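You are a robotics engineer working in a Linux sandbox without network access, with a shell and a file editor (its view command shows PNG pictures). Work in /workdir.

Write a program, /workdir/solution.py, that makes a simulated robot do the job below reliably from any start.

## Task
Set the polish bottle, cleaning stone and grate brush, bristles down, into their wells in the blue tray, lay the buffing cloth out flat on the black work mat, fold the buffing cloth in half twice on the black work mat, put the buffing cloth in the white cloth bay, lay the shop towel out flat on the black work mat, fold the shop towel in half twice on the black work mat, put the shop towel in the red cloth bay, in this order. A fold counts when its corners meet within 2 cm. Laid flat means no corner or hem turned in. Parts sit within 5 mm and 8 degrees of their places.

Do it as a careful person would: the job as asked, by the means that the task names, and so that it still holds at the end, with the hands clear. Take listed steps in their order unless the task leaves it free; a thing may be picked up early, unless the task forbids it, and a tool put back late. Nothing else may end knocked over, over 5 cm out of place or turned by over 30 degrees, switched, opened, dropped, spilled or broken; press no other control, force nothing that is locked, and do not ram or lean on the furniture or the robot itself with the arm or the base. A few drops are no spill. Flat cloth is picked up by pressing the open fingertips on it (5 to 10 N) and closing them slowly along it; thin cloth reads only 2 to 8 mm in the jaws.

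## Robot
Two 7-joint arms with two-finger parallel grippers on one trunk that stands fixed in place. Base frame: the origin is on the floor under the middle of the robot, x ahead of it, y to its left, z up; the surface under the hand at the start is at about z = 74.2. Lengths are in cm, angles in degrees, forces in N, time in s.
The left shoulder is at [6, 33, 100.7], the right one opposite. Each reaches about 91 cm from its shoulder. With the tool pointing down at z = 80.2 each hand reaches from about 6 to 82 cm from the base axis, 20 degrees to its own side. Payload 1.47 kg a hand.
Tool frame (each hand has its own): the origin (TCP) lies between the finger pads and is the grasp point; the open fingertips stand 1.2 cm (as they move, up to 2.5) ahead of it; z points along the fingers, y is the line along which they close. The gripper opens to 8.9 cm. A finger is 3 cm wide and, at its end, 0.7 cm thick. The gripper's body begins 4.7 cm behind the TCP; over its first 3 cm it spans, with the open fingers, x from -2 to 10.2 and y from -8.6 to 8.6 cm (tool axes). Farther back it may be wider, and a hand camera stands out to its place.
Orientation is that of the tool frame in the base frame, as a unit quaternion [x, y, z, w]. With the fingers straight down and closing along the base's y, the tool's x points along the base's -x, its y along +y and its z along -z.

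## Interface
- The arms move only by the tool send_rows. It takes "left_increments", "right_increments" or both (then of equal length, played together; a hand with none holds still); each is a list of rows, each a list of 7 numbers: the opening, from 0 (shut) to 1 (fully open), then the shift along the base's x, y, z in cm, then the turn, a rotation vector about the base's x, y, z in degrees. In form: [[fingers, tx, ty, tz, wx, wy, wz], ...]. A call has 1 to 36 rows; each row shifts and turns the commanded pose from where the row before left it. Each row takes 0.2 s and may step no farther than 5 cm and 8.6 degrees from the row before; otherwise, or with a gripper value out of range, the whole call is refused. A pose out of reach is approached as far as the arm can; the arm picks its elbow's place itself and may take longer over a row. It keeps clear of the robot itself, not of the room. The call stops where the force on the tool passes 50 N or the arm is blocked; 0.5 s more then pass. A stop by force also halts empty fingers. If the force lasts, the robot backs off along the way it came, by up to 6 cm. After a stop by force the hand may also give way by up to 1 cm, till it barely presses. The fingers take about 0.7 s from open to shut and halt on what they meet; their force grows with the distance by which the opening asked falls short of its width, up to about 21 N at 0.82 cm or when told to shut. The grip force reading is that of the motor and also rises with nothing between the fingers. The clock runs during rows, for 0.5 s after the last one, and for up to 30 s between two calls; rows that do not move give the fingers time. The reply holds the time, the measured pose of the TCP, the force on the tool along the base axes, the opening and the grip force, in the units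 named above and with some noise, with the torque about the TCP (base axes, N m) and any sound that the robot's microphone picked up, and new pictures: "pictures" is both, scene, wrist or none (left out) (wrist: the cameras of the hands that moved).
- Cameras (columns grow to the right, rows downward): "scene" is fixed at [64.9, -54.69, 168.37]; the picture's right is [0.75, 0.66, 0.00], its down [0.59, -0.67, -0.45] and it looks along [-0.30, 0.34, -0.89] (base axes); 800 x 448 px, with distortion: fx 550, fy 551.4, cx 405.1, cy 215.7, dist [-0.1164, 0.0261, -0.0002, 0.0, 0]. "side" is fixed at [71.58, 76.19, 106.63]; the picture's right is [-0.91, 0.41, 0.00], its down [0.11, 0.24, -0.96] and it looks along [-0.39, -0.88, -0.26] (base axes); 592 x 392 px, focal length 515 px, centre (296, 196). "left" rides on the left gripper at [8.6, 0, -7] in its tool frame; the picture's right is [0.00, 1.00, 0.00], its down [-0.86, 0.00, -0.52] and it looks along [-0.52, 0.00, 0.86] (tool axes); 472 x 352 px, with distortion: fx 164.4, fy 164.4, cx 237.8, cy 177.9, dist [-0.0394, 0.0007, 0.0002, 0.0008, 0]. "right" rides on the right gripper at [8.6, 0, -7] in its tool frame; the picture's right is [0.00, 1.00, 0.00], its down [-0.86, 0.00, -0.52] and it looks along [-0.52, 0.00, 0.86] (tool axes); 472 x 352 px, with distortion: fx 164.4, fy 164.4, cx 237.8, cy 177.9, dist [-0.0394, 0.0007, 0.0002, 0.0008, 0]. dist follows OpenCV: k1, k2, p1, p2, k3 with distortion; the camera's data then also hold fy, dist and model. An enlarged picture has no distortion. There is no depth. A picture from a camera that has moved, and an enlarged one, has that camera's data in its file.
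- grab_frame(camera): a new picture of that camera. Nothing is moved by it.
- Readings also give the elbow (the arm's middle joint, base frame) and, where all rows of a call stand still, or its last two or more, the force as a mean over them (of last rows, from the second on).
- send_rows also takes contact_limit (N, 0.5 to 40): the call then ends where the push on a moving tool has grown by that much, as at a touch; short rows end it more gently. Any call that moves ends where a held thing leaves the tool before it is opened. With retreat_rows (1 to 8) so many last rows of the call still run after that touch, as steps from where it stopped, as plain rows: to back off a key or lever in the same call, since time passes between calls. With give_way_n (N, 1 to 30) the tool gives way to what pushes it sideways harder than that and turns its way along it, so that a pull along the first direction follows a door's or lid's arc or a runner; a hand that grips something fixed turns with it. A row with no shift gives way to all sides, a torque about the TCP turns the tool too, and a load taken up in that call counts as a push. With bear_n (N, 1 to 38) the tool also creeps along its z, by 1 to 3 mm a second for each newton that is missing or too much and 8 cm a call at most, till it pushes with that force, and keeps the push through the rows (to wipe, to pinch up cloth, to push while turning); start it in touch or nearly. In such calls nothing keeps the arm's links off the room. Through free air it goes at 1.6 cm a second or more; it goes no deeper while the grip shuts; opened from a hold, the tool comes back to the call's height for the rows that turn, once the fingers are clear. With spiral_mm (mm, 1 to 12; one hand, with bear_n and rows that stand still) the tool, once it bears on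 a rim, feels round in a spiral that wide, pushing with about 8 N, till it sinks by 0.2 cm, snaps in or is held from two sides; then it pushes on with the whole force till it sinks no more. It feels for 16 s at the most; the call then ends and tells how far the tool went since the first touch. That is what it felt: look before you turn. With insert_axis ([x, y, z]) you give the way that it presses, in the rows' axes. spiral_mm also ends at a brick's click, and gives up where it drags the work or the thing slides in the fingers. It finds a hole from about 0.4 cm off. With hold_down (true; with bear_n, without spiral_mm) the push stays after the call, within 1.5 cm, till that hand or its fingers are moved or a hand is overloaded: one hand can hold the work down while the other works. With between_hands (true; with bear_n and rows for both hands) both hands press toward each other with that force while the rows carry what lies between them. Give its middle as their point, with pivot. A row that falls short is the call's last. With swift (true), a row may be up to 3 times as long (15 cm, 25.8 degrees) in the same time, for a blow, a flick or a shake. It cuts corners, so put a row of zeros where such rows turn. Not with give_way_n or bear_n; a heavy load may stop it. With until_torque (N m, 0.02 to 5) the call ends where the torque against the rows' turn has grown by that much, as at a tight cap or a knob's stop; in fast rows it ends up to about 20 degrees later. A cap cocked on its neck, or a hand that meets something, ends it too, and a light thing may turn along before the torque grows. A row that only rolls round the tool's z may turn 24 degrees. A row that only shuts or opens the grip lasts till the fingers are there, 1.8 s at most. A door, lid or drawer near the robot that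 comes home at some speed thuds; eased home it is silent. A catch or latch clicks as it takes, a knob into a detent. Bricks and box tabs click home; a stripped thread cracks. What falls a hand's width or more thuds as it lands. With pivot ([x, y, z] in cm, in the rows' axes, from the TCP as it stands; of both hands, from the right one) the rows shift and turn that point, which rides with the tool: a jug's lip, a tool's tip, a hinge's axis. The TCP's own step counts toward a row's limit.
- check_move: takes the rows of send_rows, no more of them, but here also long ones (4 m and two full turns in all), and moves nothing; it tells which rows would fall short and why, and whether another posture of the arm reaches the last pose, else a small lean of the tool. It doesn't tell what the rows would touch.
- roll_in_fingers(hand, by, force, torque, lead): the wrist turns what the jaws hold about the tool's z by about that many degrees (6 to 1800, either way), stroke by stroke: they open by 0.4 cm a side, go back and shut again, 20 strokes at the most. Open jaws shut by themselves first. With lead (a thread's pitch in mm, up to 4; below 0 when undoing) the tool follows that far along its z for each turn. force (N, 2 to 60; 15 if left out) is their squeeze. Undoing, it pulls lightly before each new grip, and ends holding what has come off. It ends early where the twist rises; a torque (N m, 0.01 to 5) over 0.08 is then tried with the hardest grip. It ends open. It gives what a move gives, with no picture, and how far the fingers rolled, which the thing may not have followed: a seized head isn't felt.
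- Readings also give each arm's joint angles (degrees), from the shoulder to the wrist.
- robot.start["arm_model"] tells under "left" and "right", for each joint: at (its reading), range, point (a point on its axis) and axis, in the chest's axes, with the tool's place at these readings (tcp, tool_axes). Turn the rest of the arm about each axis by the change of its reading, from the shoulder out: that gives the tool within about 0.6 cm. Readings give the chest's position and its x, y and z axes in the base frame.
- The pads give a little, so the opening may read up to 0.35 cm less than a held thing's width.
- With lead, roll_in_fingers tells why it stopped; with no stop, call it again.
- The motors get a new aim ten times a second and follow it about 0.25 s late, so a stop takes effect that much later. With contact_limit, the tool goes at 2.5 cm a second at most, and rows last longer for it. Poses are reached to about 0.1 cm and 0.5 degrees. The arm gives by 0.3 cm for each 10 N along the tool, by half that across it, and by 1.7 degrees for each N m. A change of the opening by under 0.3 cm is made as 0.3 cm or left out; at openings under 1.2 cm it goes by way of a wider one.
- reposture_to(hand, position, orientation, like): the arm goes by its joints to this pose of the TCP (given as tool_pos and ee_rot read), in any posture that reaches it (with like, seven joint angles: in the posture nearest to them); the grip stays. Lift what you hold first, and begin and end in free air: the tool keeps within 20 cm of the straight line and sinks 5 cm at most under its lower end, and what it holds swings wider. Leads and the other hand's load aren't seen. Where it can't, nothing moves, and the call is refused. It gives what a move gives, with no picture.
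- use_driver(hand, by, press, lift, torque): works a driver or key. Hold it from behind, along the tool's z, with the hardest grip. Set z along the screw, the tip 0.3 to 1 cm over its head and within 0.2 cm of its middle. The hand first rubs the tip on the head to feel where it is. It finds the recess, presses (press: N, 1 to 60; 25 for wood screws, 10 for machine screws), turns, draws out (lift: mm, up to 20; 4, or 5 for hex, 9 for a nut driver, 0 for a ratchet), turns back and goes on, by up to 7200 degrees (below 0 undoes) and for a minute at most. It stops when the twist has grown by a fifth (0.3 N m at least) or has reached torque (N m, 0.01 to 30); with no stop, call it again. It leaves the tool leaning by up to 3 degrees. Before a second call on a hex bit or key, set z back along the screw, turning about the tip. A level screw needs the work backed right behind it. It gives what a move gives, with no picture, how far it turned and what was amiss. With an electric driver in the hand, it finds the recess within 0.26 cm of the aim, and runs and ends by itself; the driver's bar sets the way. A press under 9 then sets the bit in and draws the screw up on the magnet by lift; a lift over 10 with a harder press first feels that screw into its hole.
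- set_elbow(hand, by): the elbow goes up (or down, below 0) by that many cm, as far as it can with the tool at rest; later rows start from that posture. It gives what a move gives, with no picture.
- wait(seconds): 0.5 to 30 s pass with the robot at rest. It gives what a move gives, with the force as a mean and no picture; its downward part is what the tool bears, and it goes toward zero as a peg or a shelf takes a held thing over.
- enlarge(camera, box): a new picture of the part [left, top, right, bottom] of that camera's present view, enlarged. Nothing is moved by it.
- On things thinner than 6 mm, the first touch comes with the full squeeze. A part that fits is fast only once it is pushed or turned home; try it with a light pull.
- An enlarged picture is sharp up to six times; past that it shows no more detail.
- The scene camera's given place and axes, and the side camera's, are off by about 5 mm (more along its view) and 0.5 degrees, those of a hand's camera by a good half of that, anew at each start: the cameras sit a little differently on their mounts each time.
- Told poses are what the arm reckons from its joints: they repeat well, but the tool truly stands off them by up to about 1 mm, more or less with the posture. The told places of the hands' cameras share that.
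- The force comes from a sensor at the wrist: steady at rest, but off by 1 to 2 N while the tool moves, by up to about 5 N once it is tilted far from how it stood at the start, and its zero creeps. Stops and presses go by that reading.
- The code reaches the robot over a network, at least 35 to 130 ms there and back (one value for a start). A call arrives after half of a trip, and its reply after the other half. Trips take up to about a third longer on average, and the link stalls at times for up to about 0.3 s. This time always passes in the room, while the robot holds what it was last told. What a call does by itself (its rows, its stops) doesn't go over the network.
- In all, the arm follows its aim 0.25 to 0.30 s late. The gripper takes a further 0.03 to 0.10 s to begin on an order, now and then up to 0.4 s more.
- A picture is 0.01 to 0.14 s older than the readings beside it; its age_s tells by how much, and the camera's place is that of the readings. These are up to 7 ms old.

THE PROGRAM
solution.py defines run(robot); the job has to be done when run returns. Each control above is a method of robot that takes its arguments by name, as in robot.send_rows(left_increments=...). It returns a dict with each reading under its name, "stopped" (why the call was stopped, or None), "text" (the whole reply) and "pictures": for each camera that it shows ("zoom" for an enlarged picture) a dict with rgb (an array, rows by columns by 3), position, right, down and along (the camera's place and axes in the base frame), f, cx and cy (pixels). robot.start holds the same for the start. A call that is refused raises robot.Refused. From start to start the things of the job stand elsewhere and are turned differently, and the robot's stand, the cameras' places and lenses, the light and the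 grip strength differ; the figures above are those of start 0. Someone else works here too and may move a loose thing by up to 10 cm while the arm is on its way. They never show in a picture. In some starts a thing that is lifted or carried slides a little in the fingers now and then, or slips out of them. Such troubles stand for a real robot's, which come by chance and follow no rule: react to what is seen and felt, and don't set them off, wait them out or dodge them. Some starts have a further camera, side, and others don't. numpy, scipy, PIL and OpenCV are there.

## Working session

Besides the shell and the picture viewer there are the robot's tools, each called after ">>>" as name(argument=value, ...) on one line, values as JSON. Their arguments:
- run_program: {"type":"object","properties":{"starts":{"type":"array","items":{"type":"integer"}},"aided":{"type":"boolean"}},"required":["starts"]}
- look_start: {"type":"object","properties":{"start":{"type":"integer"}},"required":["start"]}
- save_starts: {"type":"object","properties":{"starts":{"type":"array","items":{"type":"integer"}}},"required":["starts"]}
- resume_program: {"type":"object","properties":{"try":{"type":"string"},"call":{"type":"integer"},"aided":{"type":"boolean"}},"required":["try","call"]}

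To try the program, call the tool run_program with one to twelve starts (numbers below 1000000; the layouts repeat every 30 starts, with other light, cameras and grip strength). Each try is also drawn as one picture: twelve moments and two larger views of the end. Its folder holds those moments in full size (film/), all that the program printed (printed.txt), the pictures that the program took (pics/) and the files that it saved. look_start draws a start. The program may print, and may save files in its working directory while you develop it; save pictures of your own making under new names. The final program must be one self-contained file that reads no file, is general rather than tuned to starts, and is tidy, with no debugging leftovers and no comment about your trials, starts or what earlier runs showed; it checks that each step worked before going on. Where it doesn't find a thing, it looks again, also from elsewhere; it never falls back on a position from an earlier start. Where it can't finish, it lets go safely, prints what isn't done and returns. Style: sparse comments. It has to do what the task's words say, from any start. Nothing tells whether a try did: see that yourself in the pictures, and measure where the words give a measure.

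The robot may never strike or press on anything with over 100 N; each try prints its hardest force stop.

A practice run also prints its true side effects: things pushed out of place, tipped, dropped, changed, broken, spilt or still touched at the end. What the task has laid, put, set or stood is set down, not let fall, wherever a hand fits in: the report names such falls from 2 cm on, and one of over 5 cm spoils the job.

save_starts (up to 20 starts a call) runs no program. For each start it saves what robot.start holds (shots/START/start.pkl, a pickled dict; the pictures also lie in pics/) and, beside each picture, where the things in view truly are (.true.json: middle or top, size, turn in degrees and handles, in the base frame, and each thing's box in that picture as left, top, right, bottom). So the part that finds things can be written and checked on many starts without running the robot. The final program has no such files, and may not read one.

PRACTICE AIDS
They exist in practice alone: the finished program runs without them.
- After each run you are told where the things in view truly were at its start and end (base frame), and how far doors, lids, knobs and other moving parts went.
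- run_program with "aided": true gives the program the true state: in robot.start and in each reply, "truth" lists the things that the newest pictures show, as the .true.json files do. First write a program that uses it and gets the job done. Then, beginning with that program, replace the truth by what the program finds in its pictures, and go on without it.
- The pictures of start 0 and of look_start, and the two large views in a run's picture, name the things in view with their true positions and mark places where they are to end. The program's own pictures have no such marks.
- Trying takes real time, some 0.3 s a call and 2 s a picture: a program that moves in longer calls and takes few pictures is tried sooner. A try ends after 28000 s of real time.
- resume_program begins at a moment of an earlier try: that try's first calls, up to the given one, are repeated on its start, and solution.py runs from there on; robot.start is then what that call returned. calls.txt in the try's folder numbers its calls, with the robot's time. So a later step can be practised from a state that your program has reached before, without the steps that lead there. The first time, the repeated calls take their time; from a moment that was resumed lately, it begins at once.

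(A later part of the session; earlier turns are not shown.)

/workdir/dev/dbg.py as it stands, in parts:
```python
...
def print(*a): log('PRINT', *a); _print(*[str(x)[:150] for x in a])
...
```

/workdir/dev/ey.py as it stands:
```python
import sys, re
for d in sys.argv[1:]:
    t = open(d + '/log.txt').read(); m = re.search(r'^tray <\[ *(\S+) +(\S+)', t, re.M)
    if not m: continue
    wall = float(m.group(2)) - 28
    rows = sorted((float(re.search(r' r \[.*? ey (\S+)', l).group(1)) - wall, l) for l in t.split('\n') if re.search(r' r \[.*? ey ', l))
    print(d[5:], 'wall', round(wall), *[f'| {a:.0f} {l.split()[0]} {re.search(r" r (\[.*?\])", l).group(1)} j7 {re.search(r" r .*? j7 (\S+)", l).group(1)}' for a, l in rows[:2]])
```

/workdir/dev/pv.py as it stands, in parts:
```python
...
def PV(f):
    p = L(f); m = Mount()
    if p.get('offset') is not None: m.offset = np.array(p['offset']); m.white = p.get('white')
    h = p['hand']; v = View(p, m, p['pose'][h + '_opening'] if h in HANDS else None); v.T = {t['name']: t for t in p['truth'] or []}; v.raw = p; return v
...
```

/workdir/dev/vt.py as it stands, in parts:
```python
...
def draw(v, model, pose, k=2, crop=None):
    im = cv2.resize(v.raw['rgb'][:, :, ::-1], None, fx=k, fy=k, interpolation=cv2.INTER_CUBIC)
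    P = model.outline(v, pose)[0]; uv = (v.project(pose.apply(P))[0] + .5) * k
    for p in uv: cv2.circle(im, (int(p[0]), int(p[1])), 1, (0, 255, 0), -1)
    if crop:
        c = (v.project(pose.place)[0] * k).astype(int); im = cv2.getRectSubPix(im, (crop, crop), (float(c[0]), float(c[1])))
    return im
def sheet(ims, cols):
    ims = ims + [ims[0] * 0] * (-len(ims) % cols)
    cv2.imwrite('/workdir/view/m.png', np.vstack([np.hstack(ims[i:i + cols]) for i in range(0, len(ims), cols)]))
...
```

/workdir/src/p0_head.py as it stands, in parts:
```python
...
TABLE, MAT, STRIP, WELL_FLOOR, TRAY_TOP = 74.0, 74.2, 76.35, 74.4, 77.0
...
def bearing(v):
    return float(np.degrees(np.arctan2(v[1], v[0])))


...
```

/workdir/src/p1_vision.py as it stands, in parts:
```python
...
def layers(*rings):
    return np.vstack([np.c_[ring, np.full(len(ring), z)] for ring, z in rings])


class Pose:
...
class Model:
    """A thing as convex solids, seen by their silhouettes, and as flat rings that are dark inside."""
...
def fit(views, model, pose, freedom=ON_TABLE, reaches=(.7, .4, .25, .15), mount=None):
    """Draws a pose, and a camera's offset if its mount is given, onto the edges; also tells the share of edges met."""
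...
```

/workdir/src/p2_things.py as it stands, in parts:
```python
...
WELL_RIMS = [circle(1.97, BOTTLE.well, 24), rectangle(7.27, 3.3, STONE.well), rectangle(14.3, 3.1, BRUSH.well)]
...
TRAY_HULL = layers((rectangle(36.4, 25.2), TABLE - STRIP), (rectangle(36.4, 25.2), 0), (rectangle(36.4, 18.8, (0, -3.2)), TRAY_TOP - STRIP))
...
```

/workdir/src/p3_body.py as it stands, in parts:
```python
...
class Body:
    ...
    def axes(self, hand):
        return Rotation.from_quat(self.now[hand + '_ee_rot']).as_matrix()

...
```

>>> run_program(starts=[0,3,6,9,14,18,31,35,36,39])

```text
start 0: the program ran to its end; ended at 166 s after 95 calls; force stops 0; side effects: none; picture: runs/051_start0/film.png
truly, at the start (base frame, cm): polish bottle middle [46.0, -0.5, 80.1], turned 168.0 degrees; cleaning stone middle [33.0, -6.5, 76.3], turned -17.0 degrees; grate brush middle [51.1, -21.3, 76.1], turned -60.0 degrees; buffing cloth middle [29.9, 26.3, 74.5], its own corners [[19.6, 39.8, 74.1], [20.8, 13.5, 74.1], [39.4, 12.4, 74.1], [40.0, 38.9, 74.1]], 64% lying open; black work mat top [40.6, -11.1, 74.2], turned -90.0 degrees; white cloth bay top [31.6, -45.3, 74.3], turned -90.0 degrees; shop towel middle [59.6, 26.7, 74.9], its own corners [[54.1, 40.9, 74.1], [45.8, 15.9, 74.2], [67.5, 12.9, 74.1], [72.2, 38.2, 74.1]], 61% lying open; red cloth bay top [49.6, -45.3, 74.3], turned -90.0 degrees; care kit tray middle [40.6, -42.1, 75.5], turned -90.0 degrees
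truly, at the end (base frame, cm): polish bottle middle [27.7, -37.5, 80.3], turned 167.0 degrees; cleaning stone middle [36.4, -37.7, 76.5], turned -89.0 degrees; grate brush middle [49.9, -37.6, 76.3], turned -90.0 degrees; buffing cloth middle [29.9, 26.3, 74.5], its own corners [[19.6, 39.8, 74.1], [20.8, 13.5, 74.1], [39.4, 12.4, 74.1], [40.0, 38.9, 74.1]], 64% lying open; black work mat top [40.6, -11.1, 74.2], turned -90.0 degrees; white cloth bay top [31.5, -50.4, 74.3], turned -90.0 degrees; shop towel middle [59.6, 26.7, 74.9], its own corners [[54.1, 40.9, 74.1], [45.8, 15.9, 74.2], [67.5, 12.9, 74.1], [72.2, 38.2, 74.1]], 61% lying open; red cloth bay top [49.5, -50.3, 74.3], turned -90.0 degrees; care kit tray middle [40.5, -47.2, 75.5], turned -90.0 degrees; polish carton middle [80.2, 34.1, 80.5], turned -88.0 degrees

start 3: the program ran to its end; ended at 296 s after 143 calls; force stops 1, the hardest at 53 N; side effects: none; picture: runs/051_start3/film.png
truly, at the start (base frame, cm): polish bottle middle [64.3, -3.0, 80.1], turned 178.0 degrees; cleaning stone middle [56.7, 7.2, 76.3], turned 52.0 degrees; grate brush middle [49.4, -6.0, 76.1], turned 103.0 degrees; buffing cloth middle [47.0, 32.6, 74.6], its own corners [[36.5, 46.2, 74.1], [38.3, 19.6, 74.1], [56.9, 19.1, 74.1], [56.5, 45.3, 74.1]], 62% lying open; black work mat top [55.6, -1.1, 74.2], turned -90.0 degrees; white cloth bay top [46.6, -35.3, 74.3], turned -90.0 degrees; shop towel middle [73.2, 37.6, 74.8], its own corners [[62.5, 48.4, 74.1], [64.8, 22.3, 74.1], [86.0, 28.1, 74.1], [80.1, 53.2, 74.1]], 61% lying open; red cloth bay top [64.6, -35.3, 74.3], turned -90.0 degrees; care kit tray middle [55.6, -32.1, 75.5], turned -90.0 degrees
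truly, at the end (base frame, cm): polish bottle middle [42.7, -21.1, 80.3], turned 173.0 degrees; cleaning stone middle [51.3, -20.7, 77.1], turned 90.0 degrees; grate brush middle [48.1, -3.1, 76.1], turned 89.0 degrees; buffing cloth middle [47.0, 32.6, 74.6], its own corners [[36.5, 46.2, 74.1], [38.3, 19.6, 74.1], [56.9, 19.1, 74.1], [56.5, 45.3, 74.1]], 62% lying open; black work mat top [55.6, -1.1, 74.2], turned -90.0 degrees; white cloth bay top [46.6, -33.8, 74.3], turned -90.0 degrees; shop towel middle [73.2, 37.6, 74.8], its own corners [[62.5, 48.4, 74.1], [64.8, 22.3, 74.1], [86.0, 28.1, 74.1], [80.1, 53.2, 74.1]], 61% lying open; red cloth bay top [64.6, -33.8, 74.3], turned -90.0 degrees; care kit tray middle [55.6, -30.6, 75.5], turned -90.0 degrees
cleaning stone: stopped in row 5 (right hand): the force on the tool passed its limit at 53 N (the readings are from after the stop); the commanded po
grate brush: the part did not sink into its well
grate brush: the part did not sink into its well
grate brush: the part did not sink into its well
**k)
  File "solution.py", line 583, in refit_tray
    raise Trouble('the tray is not clearly seen')
<run_path>.Trouble: the tray is not clearly seen

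start 6: the program ran to its end; ended at 138 s after 69 calls; force stops 0; side effects: none; picture: runs/051_start6/film.png
truly, at the start (base frame, cm): polish bottle middle [50.9, -1.6, 80.1], turned -151.0 degrees; cleaning stone middle [47.1, -19.4, 76.3], turned -10.0 degrees; grate brush middle [39.1, -3.9, 76.1], turned 59.0 degrees; buffing cloth middle [29.2, 23.2, 74.6], its own corners [[18.3, 36.4, 74.1], [20.6, 10.1, 74.1], [39.4, 9.9, 74.1], [38.6, 36.0, 74.1]], 63% lying open; black work mat top [40.6, -11.1, 74.2], turned -90.0 degrees; white cloth bay top [31.6, -45.3, 74.3], turned -90.0 degrees; shop towel middle [55.6, 21.7, 74.9], its own corners [[47.1, 34.4, 74.1], [44.2, 8.4, 74.1], [66.5, 10.0, 74.1], [65.4, 35.6, 74.1]], 61% lying open; red cloth bay top [49.6, -45.3, 74.3], turned -90.0 degrees; care kit tray middle [40.6, -42.1, 75.5], turned -90.0 degrees
truly, at the end (base frame, cm): polish bottle middle [27.8, -36.3, 80.3], turned -159.0 degrees; cleaning stone middle [36.4, -36.9, 76.5], turned -93.0 degrees; grate brush middle [47.8, -32.4, 75.9], turned 92.0 degrees; buffing cloth middle [29.2, 23.2, 74.6], its own corners [[18.3, 36.4, 74.1], [20.6, 10.1, 74.1], [39.4, 9.9, 74.1], [38.6, 36.0, 74.1]], 63% lying open; black work mat top [40.6, -11.1, 74.2], turned -90.0 degrees; white cloth bay top [30.8, -49.4, 74.3], turned -93.0 degrees; shop towel middle [55.6, 21.7, 74.9], its own corners [[47.1, 34.4, 74.1], [44.2, 8.4, 74.1], [66.5, 10.0, 74.1], [65.4, 35.6, 74.1]], 61% lying open; red cloth bay top [48.7, -50.4, 74.3], turned -93.0 degrees; care kit tray middle [39.9, -46.7, 75.5], turned -93.0 degrees; polish carton middle [80.2, 34.1, 80.5], turned -88.0 degrees

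start 9: the program ran to its end; ended at 125 s after 63 calls; force stops 0; side effects: none; picture: runs/051_start9/film.png
truly, at the start (base frame, cm): polish bottle middle [46.0, 8.9, 80.1], turned 34.0 degrees; cleaning stone middle [59.8, 9.8, 76.3], turned 100.0 degrees; grate brush middle [42.6, -1.7, 76.1], turned 109.0 degrees; buffing cloth middle [35.0, 39.1, 74.6], its own corners [[24.5, 52.5, 74.1], [26.0, 26.3, 74.1], [44.7, 25.4, 74.1], [44.8, 51.5, 74.1]], 62% lying open; black work mat top [45.6, 3.9, 74.2], turned -90.0 degrees; white cloth bay top [36.6, -30.3, 74.3], turned -90.0 degrees; shop towel middle [61.6, 38.3, 74.8], its own corners [[51.3, 49.6, 74.1], [52.5, 23.3, 74.2], [74.0, 28.2, 74.1], [69.1, 53.6, 74.1]], 60% lying open; red cloth bay top [54.6, -30.3, 74.3], turned -90.0 degrees; care kit tray middle [45.6, -27.1, 75.5], turned -90.0 degrees
truly, at the end (base frame, cm): polish bottle middle [32.9, -17.6, 80.3], turned 33.0 degrees; cleaning stone middle [41.6, -17.7, 76.5], turned 90.0 degrees; grate brush middle [55.1, -17.4, 76.4], turned 90.0 degrees; buffing cloth middle [35.0, 39.1, 74.6], its own corners [[24.5, 52.5, 74.1], [26.0, 26.3, 74.1], [44.7, 25.4, 74.1], [44.8, 51.5, 74.1]], 62% lying open; black work mat top [45.6, 3.9, 74.2], turned -90.0 degrees; white cloth bay top [36.6, -30.5, 74.3], turned -90.0 degrees; shop towel middle [61.6, 38.3, 74.8], its own corners [[51.3, 49.6, 74.1], [52.5, 23.3, 74.2], [74.0, 28.2, 74.1], [69.1, 53.6, 74.1]], 60% lying open; red cloth bay top [54.6, -30.5, 74.3], turned -90.0 degrees; care kit tray middle [45.6, -27.3, 75.5], turned -90.0 degrees; polish carton middle [85.2, 49.1, 80.5], turned -88.0 degrees

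start 14: the program ran to its end; ended at 139 s after 77 calls; force stops 0; side effects: none; picture: runs/051_start14/film.png
truly, at the start (base frame, cm): polish bottle middle [48.1, -0.5, 80.1], turned 104.0 degrees; cleaning stone middle [65.7, -17.7, 76.3], turned -140.0 degrees; grate brush middle [50.8, -12.7, 76.1], turned -134.0 degrees; buffing cloth middle [42.0, 27.6, 74.6], its own corners [[31.5, 41.2, 74.1], [33.3, 14.6, 74.1], [51.9, 14.1, 74.1], [51.5, 40.3, 74.1]], 62% lying open; black work mat top [50.6, -6.1, 74.2], turned -90.0 degrees; white cloth bay top [41.6, -40.3, 74.3], turned -90.0 degrees; shop towel middle [67.3, 32.7, 74.9], its own corners [[59.7, 45.9, 74.1], [55.0, 20.2, 74.2], [77.2, 20.3, 74.1], [78.0, 45.9, 74.1]], 61% lying open; red cloth bay top [59.6, -40.3, 74.3], turned -90.0 degrees; care kit tray middle [50.6, -37.1, 75.5], turned -90.0 degrees
truly, at the end (base frame, cm): polish bottle middle [37.8, -28.0, 80.3], turned 103.0 degrees; cleaning stone middle [46.3, -28.1, 76.5], turned -90.0 degrees; grate brush middle [60.0, -28.3, 76.3], turned -91.0 degrees; buffing cloth middle [42.0, 27.6, 74.6], its own corners [[31.5, 41.2, 74.1], [33.3, 14.6, 74.1], [51.9, 14.1, 74.1], [51.5, 40.3, 74.1]], 62% lying open; black work mat top [50.6, -6.1, 74.2], turned -90.0 degrees; white cloth bay top [41.4, -41.0, 74.3], turned -90.0 degrees; shop towel middle [67.3, 32.7, 74.9], its own corners [[59.7, 45.9, 74.1], [55.0, 20.2, 74.2], [77.2, 20.3, 74.1], [78.0, 45.9, 74.1]], 61% lying open; red cloth bay top [59.4, -41.1, 74.3], turned -90.0 degrees; care kit tray middle [50.4, -37.8, 75.5], turned -90.0 degrees; polish carton middle [90.2, 39.1, 80.5], turned -88.0 degrees

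start 18: the program ran to its end; ended at 155 s after 82 calls; force stops 0; side effects: none; picture: runs/051_start18/film.png
truly, at the start (base frame, cm): polish bottle middle [60.8, -11.6, 80.1], turned -29.0 degrees; cleaning stone middle [53.4, 3.0, 76.3], turned 70.0 degrees; grate brush middle [44.5, -7.0, 76.1], turned 7.0 degrees; buffing cloth middle [42.0, 32.6, 74.6], its own corners [[31.5, 46.2, 74.1], [33.3, 19.6, 74.1], [51.9, 19.1, 74.1], [51.5, 45.3, 74.1]], 62% lying open; black work mat top [50.6, -1.1, 74.2], turned -90.0 degrees; white cloth bay top [41.6, -35.3, 74.3], turned -90.0 degrees; shop towel middle [68.8, 37.0, 74.9], its own corners [[59.8, 49.4, 74.1], [57.8, 23.4, 74.2], [79.8, 25.5, 74.1], [78.1, 51.2, 74.1]], 60% lying open; red cloth bay top [59.6, -35.3, 74.3], turned -90.0 degrees; care kit tray middle [50.6, -32.1, 75.5], turned -90.0 degrees
truly, at the end (base frame, cm): polish bottle middle [37.9, -23.0, 80.3], turned -16.0 degrees; cleaning stone middle [46.6, -22.8, 76.5], turned 90.0 degrees; grate brush middle [60.1, -22.8, 76.3], turned -90.0 degrees; buffing cloth middle [42.0, 32.6, 74.6], its own corners [[31.5, 46.2, 74.1], [33.3, 19.6, 74.1], [51.9, 19.1, 74.1], [51.5, 45.3, 74.1]], 62% lying open; black work mat top [50.6, -1.1, 74.2], turned -90.0 degrees; white cloth bay top [41.7, -35.6, 74.3], turned -90.0 degrees; shop towel middle [68.8, 37.0, 74.9], its own corners [[59.8, 49.4, 74.1], [57.8, 23.4, 74.2], [79.8, 25.5, 74.1], [78.1, 51.2, 74.1]], 60% lying open; red cloth bay top [59.7, -35.5, 74.3], turned -90.0 degrees; care kit tray middle [50.7, -32.3, 75.5], turned -90.0 degrees; polish carton middle [90.2, 44.1, 80.5], turned -88.0 degrees

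start 31: the program ran to its end; ended at 138 s after 67 calls; force stops 0; side effects: none; picture: runs/051_start31/film.png
truly, at the start (base frame, cm): polish bottle middle [43.7, 3.0, 80.1], turned -26.0 degrees; cleaning stone middle [37.0, -5.3, 76.3], turned 163.0 degrees; grate brush middle [52.6, -4.1, 76.1], turned 173.0 degrees; buffing cloth middle [30.0, 30.7, 74.5], its own corners [[19.8, 44.4, 74.1], [20.4, 18.2, 74.1], [39.2, 16.7, 74.1], [40.4, 42.9, 74.1]], 64% lying open; black work mat top [40.6, -1.1, 74.2], turned -90.0 degrees; white cloth bay top [31.6, -35.3, 74.3], turned -90.0 degrees; shop towel middle [53.9, 38.5, 74.8], its own corners [[45.8, 51.4, 74.1], [42.3, 25.4, 74.1], [64.4, 26.4, 74.1], [64.1, 52.2, 74.1]], 61% lying open; red cloth bay top [49.6, -35.3, 74.3], turned -90.0 degrees; care kit tray middle [40.6, -32.1, 75.5], turned -90.0 degrees
truly, at the end (base frame, cm): polish bottle middle [27.7, -22.8, 80.3], turned -21.0 degrees; cleaning stone middle [36.3, -22.5, 76.5], turned 90.0 degrees; grate brush middle [50.3, -22.5, 76.4], turned 90.0 degrees; buffing cloth middle [30.0, 30.7, 74.5], its own corners [[19.8, 44.4, 74.1], [20.4, 18.2, 74.1], [39.2, 16.7, 74.1], [40.4, 42.9, 74.1]], 64% lying open; black work mat top [40.6, -1.1, 74.2], turned -90.0 degrees; white cloth bay top [31.6, -35.4, 74.3], turned -90.0 degrees; shop towel middle [53.9, 38.5, 74.8], its own corners [[45.8, 51.4, 74.1], [42.3, 25.4, 74.1], [64.4, 26.4, 74.1], [64.1, 52.2, 74.1]], 61% lying open; red cloth bay top [49.6, -35.4, 74.3], turned -90.0 degrees; care kit tray middle [40.6, -32.2, 75.5], turned -90.0 degrees; polish carton middle [80.2, 44.1, 80.5], turned -88.0 degrees

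start 35: the program ran to its end; ended at 145 s after 79 calls; force stops 0; side effects: none; picture: runs/051_start35/film.png
truly, at the start (base frame, cm): polish bottle middle [43.4, 4.6, 80.1], turned 37.0 degrees; cleaning stone middle [28.2, -13.1, 76.3], turned -147.0 degrees; grate brush middle [45.6, -7.5, 76.1], turned 125.0 degrees; buffing cloth middle [30.2, 28.8, 74.6], its own corners [[19.6, 42.2, 74.1], [21.3, 15.9, 74.1], [40.1, 15.3, 74.1], [39.9, 41.4, 74.1]], 63% lying open; black work mat top [40.6, -6.1, 74.2], turned -90.0 degrees; white cloth bay top [31.6, -40.3, 74.3], turned -90.0 degrees; shop towel middle [58.7, 27.5, 74.8], its own corners [[49.0, 39.3, 74.1], [48.8, 13.2, 74.1], [70.7, 16.9, 74.1], [67.1, 42.4, 74.1]], 60% lying open; red cloth bay top [49.6, -40.3, 74.3], turned -90.0 degrees; care kit tray middle [40.6, -37.1, 75.5], turned -90.0 degrees
truly, at the end (base frame, cm): polish bottle middle [27.2, -28.3, 80.3], turned 40.0 degrees; cleaning stone middle [36.2, -28.1, 76.5], turned 91.0 degrees; grate brush middle [49.7, -27.8, 76.3], turned 91.0 degrees; buffing cloth middle [30.2, 28.8, 74.6], its own corners [[19.6, 42.2, 74.1], [21.3, 15.9, 74.1], [40.1, 15.3, 74.1], [39.9, 41.4, 74.1]], 63% lying open; black work mat top [40.6, -6.1, 74.2], turned -90.0 degrees; white cloth bay top [31.5, -41.0, 74.3], turned -89.0 degrees; shop towel middle [58.7, 27.5, 74.8], its own corners [[49.0, 39.3, 74.1], [48.8, 13.2, 74.1], [70.7, 16.9, 74.1], [67.1, 42.4, 74.1]], 60% lying open; red cloth bay top [49.5, -40.5, 74.3], turned -89.0 degrees; care kit tray middle [40.4, -37.6, 75.5], turned -89.0 degrees; polish carton middle [80.2, 39.1, 80.5], turned -88.0 degrees

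start 36: the program ran to its end; ended at 143 s after 69 calls; force stops 0; side effects: none; picture: runs/051_start36/film.png
truly, at the start (base frame, cm): polish bottle middle [50.9, -1.6, 80.1], turned -151.0 degrees; cleaning stone middle [47.1, -19.4, 76.3], turned -10.0 degrees; grate brush middle [39.1, -3.9, 76.1], turned 59.0 degrees; buffing cloth middle [29.2, 23.2, 74.6], its own corners [[18.3, 36.4, 74.1], [20.6, 10.1, 74.1], [39.4, 9.9, 74.1], [38.6, 36.0, 74.1]], 63% lying open; black work mat top [40.6, -11.1, 74.2], turned -90.0 degrees; white cloth bay top [31.6, -45.3, 74.3], turned -90.0 degrees; shop towel middle [55.6, 21.7, 74.9], its own corners [[47.1, 34.4, 74.1], [44.2, 8.4, 74.1], [66.5, 10.0, 74.1], [65.4, 35.6, 74.1]], 61% lying open; red cloth bay top [49.6, -45.3, 74.3], turned -90.0 degrees; care kit tray middle [40.6, -42.1, 75.5], turned -90.0 degrees
truly, at the end (base frame, cm): polish bottle middle [27.7, -32.7, 80.3], turned -148.0 degrees; cleaning stone middle [36.2, -32.7, 76.5], turned -90.0 degrees; grate brush middle [50.1, -32.5, 76.4], turned 90.0 degrees; buffing cloth middle [29.2, 23.2, 74.6], its own corners [[18.3, 36.4, 74.1], [20.6, 10.1, 74.1], [39.4, 9.9, 74.1], [38.6, 36.0, 74.1]], 63% lying open; black work mat top [40.6, -11.1, 74.2], turned -90.0 degrees; white cloth bay top [31.5, -45.4, 74.3], turned -90.0 degrees; shop towel middle [55.6, 21.7, 74.9], its own corners [[47.1, 34.4, 74.1], [44.2, 8.4, 74.1], [66.5, 10.0, 74.1], [65.4, 35.6, 74.1]], 61% lying open; red cloth bay top [49.5, -45.4, 74.3], turned -90.0 degrees; care kit tray middle [40.5, -42.2, 75.5], turned -90.0 degrees; polish carton middle [80.2, 34.1, 80.5], turned -88.0 degrees

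start 39: the program ran to its end; ended at 121 s after 65 calls; force stops 0; side effects: none; picture: runs/051_start39/film.png
truly, at the start (base frame, cm): polish bottle middle [46.0, 8.9, 80.1], turned 34.0 degrees; cleaning stone middle [59.8, 9.8, 76.3], turned 100.0 degrees; grate brush middle [42.6, -1.7, 76.1], turned 109.0 degrees; buffing cloth middle [35.0, 39.1, 74.6], its own corners [[24.5, 52.5, 74.1], [26.0, 26.3, 74.1], [44.7, 25.4, 74.1], [44.8, 51.5, 74.1]], 62% lying open; black work mat top [45.6, 3.9, 74.2], turned -90.0 degrees; white cloth bay top [36.6, -30.3, 74.3], turned -90.0 degrees; shop towel middle [61.6, 38.3, 74.8], its own corners [[51.3, 49.6, 74.1], [52.5, 23.3, 74.2], [74.0, 28.2, 74.1], [69.1, 53.6, 74.1]], 60% lying open; red cloth bay top [54.6, -30.3, 74.3], turned -90.0 degrees; care kit tray middle [45.6, -27.1, 75.5], turned -90.0 degrees
truly, at the end (base frame, cm): polish bottle middle [32.9, -17.5, 80.3], turned 34.0 degrees; cleaning stone middle [41.5, -17.4, 76.5], turned 90.0 degrees; grate brush middle [55.0, -17.5, 76.3], turned 90.0 degrees; buffing cloth middle [35.0, 39.1, 74.6], its own corners [[24.5, 52.5, 74.1], [26.0, 26.3, 74.1], [44.7, 25.4, 74.1], [44.8, 51.5, 74.1]], 62% lying open; black work mat top [45.6, 3.9, 74.2], turned -90.0 degrees; white cloth bay top [36.6, -30.3, 74.3], turned -90.0 degrees; shop towel middle [61.6, 38.3, 74.8], its own corners [[51.3, 49.6, 74.1], [52.5, 23.3, 74.2], [74.0, 28.2, 74.1], [69.1, 53.6, 74.1]], 60% lying open; red cloth bay top [54.6, -30.3, 74.3], turned -90.0 degrees; care kit tray middle [45.6, -27.1, 75.5], turned -90.0 degrees; polish carton middle [85.2, 49.1, 80.5], turned -88.0 degrees
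```

```bash
cd /workdir && python3 dev/ey.py runs/051_*; grep -v "^ -> fit\|candidates" runs/051_start0/log.txt | cut -c1-230 | sed -n 15,90p
```

```text
051_start0 wall -70 | 28 #1 [ 46.03 -20.06 102.  ] j7 -145 | 30 #20 [ 27.89 -32.49  84.55] j7 14
051_start14 wall -65 | 23 #1 [ 45.98 -20.   102.03] j7 -145 | 23 #24 [ 37.89 -27.59  91.99] j7 24
051_start18 wall -60 | 16 #10 [ 52.66 -21.19  91.98] j7 -51 | 21 #7 [ 53.76 -22.71  96.02] j7 26
051_start3 wall -60 | 20 #1 [ 46.06 -16.96 102.01] j7 -145 | 22 #3 [ 46.04 -16.99 101.98] j7 -148
051_start31 wall -60 | 19 #23 [ 26.86 -23.21  86.16] j7 22 | 19 #24 [ 27.88 -22.57  92.08] j7 26
051_start35 wall -65 | 21 #25 [ 26.16 -28.33  86.08] j7 23 | 21 #26 [ 27.88 -27.52  92.05] j7 25
051_start36 wall -70 | 28 #26 [ 27.84 -32.53  92.  ] j7 15 | 29 #20 [ 27.8  -32.58  84.67] j7 17
051_start39 wall -55 | 18 #23 [ 32.82 -17.64  91.95] j7 29 | 19 #22 [ 32.75 -17.6   86.69] j7 29
051_start6 wall -70 | 28 #1 [ 45.93 -19.67 102.02] j7 -145 | 28 #25 [ 27.8  -32.49  91.95] j7 16
051_start9 wall -55 | 16 #22 [ 32.73 -17.5   91.97] j7 32 | 18 #17 [ 32.72 -17.59  84.5 ] j7 32
   #12 t19.2 send  r [ 46.93 -11.2  103.01] F[-0.4, -0.4, -0.1] op 8.9 gf 0.0 ey -31 j7 -62 
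   #13 look right
 -> survey ()
tray <[ 40.56 -42.13  76.35] -0> mat <[ 40.61 -11.24  74.2 ] -0> [ 0.13  0.49 -0.62  0.08  0.12 -0.03]
stow (polish bottle ())
locate (polish bottle ())
approach (polish bottle <[45.99 -0.61 80.15] 4> upright)
   #14 t30.7 send  r [45.95 -0.65 92.05] F[-0.3, -0.2, 0.1] op 8.9 gf 0.0 ey -26 j7 40 
   #15 look right
 -> approach (right <[45.97 -0.53 80.15] 5>)
 -> locate (right <[45.97 -0.53 80.15] 5> upright)
insert (polish bottle <[45.97 -0.53 80.15] 5>)
   #16 t31.9 send  r [46.05 -0.57 88.51] F[0.6, -0.1, 0.4] op 6.05 gf 0.0 ey -25 j7 39 
   #17 t35.2 send {'contact_limit': 6} r [45.95 -0.53 81.48] F[-0.3, 0.1, 0.4] op 6.05 gf 0.0 ey -23 j7 38 
   #18 t37.5 send  r [45.91 -0.53 81.49] F[0.0, -0.8, 0.7] op 3.71 gf 20.9 ey -23 j7 38 
   #19 t38.3 send  r [45.88 -0.51 82.99] F[0.1, -0.1, -1.4] op 3.71 gf 20.9 ey -24 j7 38 
   #20 t43.1 send  r [ 27.89 -32.49  84.55] F[0.0, 0.0, -0.8] op 3.71 gf 20.5 ey -40 j7 14 
   #21 t43.9 send  r [ 27.78 -32.51  84.51] F[-0.3, -0.2, -0.8] op 3.71 gf 20.6 ey -40 j7 14 
   #22 t46.8 send {'contact_limit': 3} r [ 27.83 -32.52  81.7 ] F[-0.2, -0.3, 0.3] op 3.71 gf 21.2 ey -39 j7 14 12 (right hand): the force on the tool changed by as much as
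   #23 t48.4 send  r [ 27.84 -32.53  81.7 ] F[0.5, -0.1, 0.6] op 4.96 gf 0.0 ey -39 j7 14 
   #24 t49.4 send  r [ 27.77 -32.55  86.64] F[0.4, -0.3, 0.2] op 4.96 gf 0.1 ey -40 j7 13 
is_seated (polish bottle)
   #25 t50.4 send  r [ 27.79 -32.49  92.06] F[-0.3, 0.0, -0.1] op 4.96 gf 0.1 ey -40 j7 14 
   #26 t51.4 set_ {'hand': 'right', 'by': 15} r [ 27.8  -32.51  92.06] F[0.0, -0.7, 0.0] op 4.96 gf 0.0 ey -37 j7 7  right hand out of reach, approached as far as the arm can: row 1
   #27 look right
 -> is_seated True
stow (cleaning stone ())
locate (cleaning stone ())
approach (cleaning stone <[32.95 -6.61 76.3 ] 73> upright)
   #28 t55.9 send  r [32.97 -6.57 90.92] F[-0.2, -0.8, -0.4] op 4.96 gf 0.1 ey -34 j7 -29 
   #29 look right
   #30 t56.9 send  r [32.82 -6.66 83.45] F[-0.1, -0.2, 0.5] op 4.96 gf 0.0 ey -31 j7 -29 
   #31 look right
 -> approach (right <[32.89 -6.65 76.3 ] 73>)
 -> locate (right <[32.89 -6.65 76.3 ] 73> upright)
insert (cleaning stone <[32.89 -6.65 76.3 ] 73>)
   #32 t58.0 send  r [32.97 -6.68 82.99] F[0.0, -0.2, 0.0] op 5.25 gf 0.0 ey -31 j7 -29 
   #33 t60.5 send {'contact_limit': 6} r [32.85 -6.66 78.35] F[-0.3, 0.2, -0.1] op 5.25 gf 0.0 ey -28 j7 -28 
   #34 t63.1 send  r [32.85 -6.67 78.34] F[0.1, 0.0, 0.5] op 3.07 gf 19.8 ey -28 j7 -28 
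   #35 t63.9 send  r [32.9  -6.63 79.96] F[-0.4, -0.2, -0.5] op 3.07 gf 20.1 ey -29 j7 -28 
   #36 t67.7 send  r [ 36.48 -32.41  81.53] F[-0.2, 5.7, 1.3] op 3.14 gf 20.1 ey -35 j7 5 
   #37 t68.5 send  r [ 36.47 -32.57  81.38] F[0.7, 5.1, 0.5] op 3.14 gf 20.1 ey -35 j7 6 
   #38 t70.1 send {'contact_limit': 3} r [ 36.39 -32.59  80.41] F[0.0, 3.3, -0.9] op 3.14 gf 20.8 ey -35 j7 6 5 (right hand): the force on the tool changed by as much as 
   #39 t88.1 send {'bear_n': 8, 'spiral_mm': 6} r [ 37.1  -32.44  79.69] F[-0.8, 2.0, 6.0] op 3.07 gf 20.3 ey -34 j7 5 
   #40 t90.1 send  r [ 37.09 -32.48  79.69] F[0.5, 0.0, 0.0] op 4.32 gf 0.1 ey -34 j7 6 
   #41 t91.2 send  r [ 36.96 -32.41  84.38] F[0.4, -0.2, -0.1] op 4.32 gf 0.1 ey -35 j7 7 
is_seated (cleaning stone)
   #42 t92.3 send  r [ 36.45 -32.59  91.97] F[0.3, -0.1, -0.1] op 4.32 gf 0.1 ey -36 j7 6 
   #43 look right
 -> is_seated False
refit_tray ()
   #44 t95.3 send  r [ 44.7  -36.1   96.04] F[0.0, -0.3, 0.0] op 4.32 gf 0.0 ey -37 j7 -86 
   #45 t96.2 set_ {'hand': 'right', 'by': 15} r [ 44.67 -36.1   96.03] F[-0.2, -0.4, 0.0] op 4.32 gf 0.0 ey -37 j7 -86  right hand out of reach, approached as far as the arm can: row 1
   #46 look right
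   #47 t99.0 send  r [ 44.53 -31.15  94.03] F[0.3, -0.5, -0.1] op 4.32 gf 0.1 ey -35 j7 6 
   #48 look right
find_tray ()
 -> find_tray True
   #49 look right
locate (cleaning stone ())
approach (cleaning stone <[ 38.99 -32.48  76.3 ] 0> upright)
   #50 t102.4 send  r [ 38.99 -32.45  91.02] F[-0.5, -0.6, -0.2] op 4.32 gf 0.0 ey -37 j7 8 
   #51 look right
   #52 t103.5 send  r [ 38.92 -32.45  83.4 ] F[0.2, -0.1, 0.2] op 4.32 gf 0.0 ey -35 j7 7 
   #53 look right
   #54 t105.0 send  r [ 38.91 -32.48  97.97] F[-0.1, -0.6, -0.2] op 4.32 gf 0.0 ey -37 j7 9 
   #55 look right
approach (cleaning stone <[ 44.56 -30.8   76.3 ] -2> upright)
   #56 t108.1 send  r [ 44.56 -30.78  91.08] F[0.1, -0.2, -0.1] op 4.32 gf 0.1 ey -35 j7 8 
   #57 look right
   #58 t109.2 send  r [ 44.77 -30.82  83.41] F[-0.1, -0.2, 0.4] op 4.32 gf 0.1 ey -33 j7 8 
   #59 look right
 -> approach (right <[ 44.5  -30.69  76.3 ] -2>)
 -> locate (right <[ 44.5  -30.69  76.3 ] -2> upright)
insert (cleaning stone <[ 44.5  -30.69  76.3 ] -2>)
   #60 t110.2 send  r [ 44.43 -30.67  82.85] F[0.0, -0.6, 0.1] op 5.31 gf 0.0 ey -33 j7 6 
```

```bash
cd /workdir && grep -v "^ -> fit\|candidates\|look right" runs/051_start3/log.txt | cut -c1-200 | sed -n 34,112p
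```

```text
approach (cleaning stone <[56.52  7.31 76.3 ] 142> upright)
   #26 t52.3 send  r [56.56  7.35 90.94] F[0.3, 0.2, 0.4] op 5.0 gf 0.0 ey -10 j7 54 
   #28 t53.5 send  r [56.56  7.28 83.39] F[0.0, -0.2, 0.1] op 5.0 gf 0.1 ey -8 j7 51 
 -> approach (right <[56.54  7.38 76.3 ] 143>)
 -> locate (right <[56.54  7.38 76.3 ] 143> upright)
insert (cleaning stone <[56.54  7.38 76.3 ] 143>)
   #30 t55.2 send  r [56.58  7.41 82.87] F[0.0, 0.0, 0.1] op 5.28 gf 0.0 ey -8 j7 51 
   #31 t57.6 send {'contact_limit': 6} r [56.47  7.31 78.41] F[0.0, 0.1, 0.0] op 5.28 gf 0.1 ey -8 j7 50 
   #32 t59.9 send  r [56.45  7.32 78.43] F[-0.1, 0.2, 0.1] op 3.12 gf 26.9 ey -8 j7 50 
   #33 t61.1 send  r [56.47  7.36 83.34] F[-0.1, 0.0, -0.5] op 3.12 gf 27.5 ey -8 j7 50 
   #34 t65.1 send  r [ 51.51 -22.5   81.43] F[-0.2, 0.0, -0.4] op 3.12 gf 27.2 ey -16 j7 -19 
   #35 t65.9 send  r [ 51.54 -22.46  81.41] F[-0.1, 0.0, -0.4] op 3.12 gf 27.8 ey -15 j7 -19 
   #36 t67.6 send {'contact_limit': 3} r [ 51.49 -22.41  80.41] F[-0.2, 0.2, 0.8] op 3.12 gf 27.0 ey -15 j7 -20 5 (right hand): the force on the tool changed by as much as 
   #37 t84.9 send {'bear_n': 8, 'spiral_mm': 6} r [ 51.14 -22.86  78.92] F[0.1, 0.2, 0.2] op 3.08 gf 26.9 ey -16 j7 -19 3 (right hand): it sank and bears again, or is held from two
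   #38 t86.5 send  r [ 51.14 -22.86  78.92] F[0.0, 0.0, 0.0] op 4.28 gf 0.1 ey -16 j7 -19 
   #39 t87.5 send  r [ 51.09 -22.85  83.87] F[0.0, 0.3, -0.1] op 4.28 gf 0.1 ey -17 j7 -15 
is_seated (cleaning stone)
   #40 t88.7 send  r [ 51.46 -22.49  92.03] F[0.0, 0.0, 0.2] op 4.28 gf 0.2 ey -19 j7 -10 
 -> is_seated False
refit_tray ()
   #42 t91.8 send  r [ 59.64 -26.08  96.03] F[-0.2, 0.1, -0.2] op 4.28 gf 0.0 ey -24 j7 -97 
   #44 t95.0 send  r [ 59.72 -20.99  93.96] F[0.1, 0.2, 0.2] op 4.28 gf 0.1 ey -17 j7 -11 
locate (cleaning stone ())
approach (cleaning stone <[ 51.29 -22.88  76.3 ] -1> upright)
   #47 t98.2 send  r [ 51.23 -22.95  90.96] F[-0.1, -0.1, 0.0] op 4.28 gf 0.0 ey -18 j7 -12 
   #49 t99.5 send  r [ 51.11 -22.85  83.41] F[0.1, -0.2, -0.2] op 4.28 gf 0.0 ey -16 j7 -17 
 -> approach (right <[ 51.01 -22.85  76.3 ] -1>)
 -> locate (right <[ 51.01 -22.85  76.3 ] -1> upright)
is_seated (cleaning stone)
   #51 t100.8 send  r [ 51.56 -22.93  92.  ] F[0.2, 0.3, -0.2] op 4.28 gf 0.2 ey -19 j7 -11 
 -> is_seated False
insert (cleaning stone <[ 51.01 -22.85  76.3 ] -1>)
   #53 t102.0 send  r [ 50.93 -22.88  85.39] F[0.2, -0.2, 0.4] op 5.32 gf 0.1 ey -18 j7 -14 
   #54 t105.4 send {'contact_limit': 6} r [ 51.08 -22.85  78.45] F[0.0, 0.3, 0.2] op 5.32 gf 0.6 ey -15 j7 -20 
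   #55 t108.3 send  r [ 51.15 -22.87  78.68] F[-0.5, -0.4, 6.8] op 3.08 gf 27.3 ey -16 j7 -19 
   #56 t109.1 send  r [ 51.13 -22.87  79.61] F[3.5, -0.4, -0.9] op 3.08 gf 27.2 ey -16 j7 -19 
   #57 t110.7 send  r [ 51.81 -18.95  81.9 ] F[-2.5, -1.5, 15.7] op 0.08 gf 18.5 ey -14 j7 -8 5 (right hand): the force on the tool passed its limit at 53
PRINT cleaning stone: stopped in row 5 (right hand): the force on the tool passed its limit at 53 N (the readings are from after the stop); the commanded pose is now the measured one
back_off ()
   #58 t112.7 send  r [ 51.53 -18.78  94.93] F[0.1, 0.4, -0.1] op 8.88 gf 0.0 ey -20 j7 -4 
   #59 t113.9 send  r [ 51.56 -18.81  96.05] F[-0.2, 0.0, -0.1] op 8.88 gf 0.1 ey -20 j7 -3 
refit_tray ()
   #60 t117.0 send  r [ 59.59 -26.36  96.04] F[0.0, 0.3, 0.2] op 8.88 gf 0.2 ey -24 j7 -97 
   #62 t120.1 send  r [ 59.58 -21.64  94.02] F[0.1, -0.2, 0.1] op 8.88 gf 0.1 ey -17 j7 -12 
find_tray ()
 -> find_tray False
locate (cleaning stone ())
approach (cleaning stone <[ 51.26 -21.55  76.3 ] 0> upright)
   #65 t124.5 send  r [ 51.36 -21.52  91.  ] F[0.1, 0.0, -0.1] op 8.88 gf 0.1 ey -18 j7 -11 
   #67 t125.6 send  r [ 51.09 -21.58  83.43] F[0.1, -0.2, 0.0] op 8.88 gf 0.0 ey -16 j7 -16 
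 -> approach (right <[ 50.82 -21.45  76.3 ] 0>)
 -> locate (right <[ 50.82 -21.45  76.3 ] 0> upright)
is_seated (cleaning stone)
   #69 t127.7 send  r [ 51.43 -22.73  91.92] F[0.0, 0.0, -0.2] op 8.88 gf 0.0 ey -18 j7 -12 
 -> is_seated True
stow (grate brush ())
locate (grate brush ())
approach (grate brush <[49.33 -5.91 76.1 ] 13> upright)
   #71 t132.5 send  r [49.32 -6.07 91.08] F[0.0, 0.0, -0.1] op 8.88 gf 0.0 ey -15 j7 -6 
   #73 t134.4 send  r [49.33 -5.78 82.92] F[0.1, -0.1, 0.1] op 8.88 gf 0.2 ey -13 j7 -11 
 -> approach (right <[49.27 -5.91 76.1 ] 13>)
 -> locate (right <[49.27 -5.91 76.1 ] 13> upright)
insert (grate brush <[49.27 -5.91 76.1 ] 13>)
   #75 t135.5 send  r [49.29 -5.89 82.46] F[0.1, 0.0, -0.1] op 5.08 gf 0.0 ey -12 j7 -11 
   #76 t137.8 send {'contact_limit': 6} r [49.21 -5.93 78.39] F[-0.2, 0.1, 0.1] op 5.08 gf 0.1 ey -11 j7 -13 
   #77 t140.2 send  r [49.22 -5.93 78.38] F[0.0, 0.2, 0.1] op 2.88 gf 27.4 ey -11 j7 -13 
   #78 t141.0 send  r [49.17 -5.86 79.87] F[-0.1, 0.1, -0.8] op 2.88 gf 26.9 ey -12 j7 -12 
   #79 t144.8 send  r [ 65.07 -22.7   81.44] F[-0.2, 0.1, -0.7] op 2.88 gf 27.4 ey -16 j7 -18 
   #80 t145.7 send  r [ 64.93 -22.76  81.44] F[-0.1, 0.2, -0.6] op 2.88 gf 27.1 ey -16 j7 -18 
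   #81 t147.5 send {'contact_limit': 3} r [ 64.92 -22.8   80.37] F[0.0, 0.2, 0.6] op 2.88 gf 26.7 ey -16 j7 -19 6 (right hand): the force on the tool changed by as much as 
   #82 t164.7 send {'bear_n': 8, 'spiral_mm': 6} r [ 65.08 -22.1   80.3 ] F[-0.5, 0.0, 5.1] op 2.88 gf 27.3 ey -16 j7 -17 
free_spot (grate brush)
 -> free_spot [48.   -2.97]
   #83 t168.7 send  r [47.93 -3.03 82.91] F[-0.1, 0.2, -0.9] op 2.88 gf 27.2 ey -13 j7 6 
   #84 t171.5 send {'contact_limit': 3} r [47.9  -2.99 78.31] F[-0.4, -0.2, 0.8] op 2.88 gf 27.3 ey -11 j7 4 2 (right hand): the force on the tool changed by as much as 
   #85 t173.1 send  r [47.91 -2.99 78.31] F[-0.1, 0.1, 0.0] op 4.12 gf 0.1 ey -11 j7 4 
   #86 t174.1 send  r [47.93 -3.01 83.35] F[0.0, 0.3, -0.2] op 4.12 gf 0.1 ey -13 j7 7 
PRINT grate brush: the part did not sink into its well
back_off ()
```

```bash
cd /workdir && grep -A12 "^refit_tray" runs/051_start3/log.txt | grep "fit\|look" | cut -c1-100 | head -24; cat > dev/t6.py <<'E'
exec(open('/workdir/dev/pv.py').read().split("if __name__")[0])
vs = [PV(f'/workdir/runs/051_start3/v{k:03d}.pkl') for k in (43, 45, 61, 63)]
model = Model([TRAY_HULL], [layers((rim, 0)) for rim in WELL_RIMS[1:]], spacing=.5)
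ims = []
for pair in (vs[:2], vs[2:]):
    p, q = fit(pair, model, Pose((55.6, -32.1, STRIP), np.eye(3)), reaches=(1.5, 1, .6, .4, .25, .15)); print(p.place, bearing(p.axes[:, 0]), q)
    ims += [draw(v, model, p, 1.5) for v in pair]
sheet(ims, 2)
E
python3 dev/t6.py
```

```text
refit_tray ()
   #43 look right
   #45 look right
 -> fit (<[ 55.59 -32.53  76.35] -0> 0.72)
   #46 look right
 -> fit (<[ 51.29 -22.88  76.3 ] -1> 0.82)
 -> fit (<[ 71.29 -14.28  76.3 ] 90> 0.45)
 -> fit (<[69.29 -9.46 76.3 ] 0> 0.19)
 -> fit (<[ 50.48 -22.1   75.75] 0> 0.48)
refit_tray ()
   #61 look right
   #63 look right
 -> fit (<[ 55.58 -32.36  76.35] 0> 0.35)
 -> fit (<[ 54.15 -31.89  76.35] -1> 0.17)
 -> fit (<[ 57.62 -31.89  76.35] -0> 0.17)
 -> fit (<[ 56.53 -29.34  76.35] -8> 0.13)
 -> fit (<[ 57.92 -32.35  76.35] 0> 0.24)
   #64 look right
refit_tray ()
   #89 look right
   #91 look right
 -> fit (<[ 55.6  -32.41  76.35] 0> 0.36)
 -> fit (<[ 54.27 -31.94  76.35] -1> 0.17)
 -> fit (<[ 57.19 -31.94  76.35] -0> 0.15)
[ 55.59 -32.53  76.35] -0.05103009558067272 0.7176926804385535
[ 55.58 -32.37  76.35] 0.2028827949559979 0.35181736037653777
```

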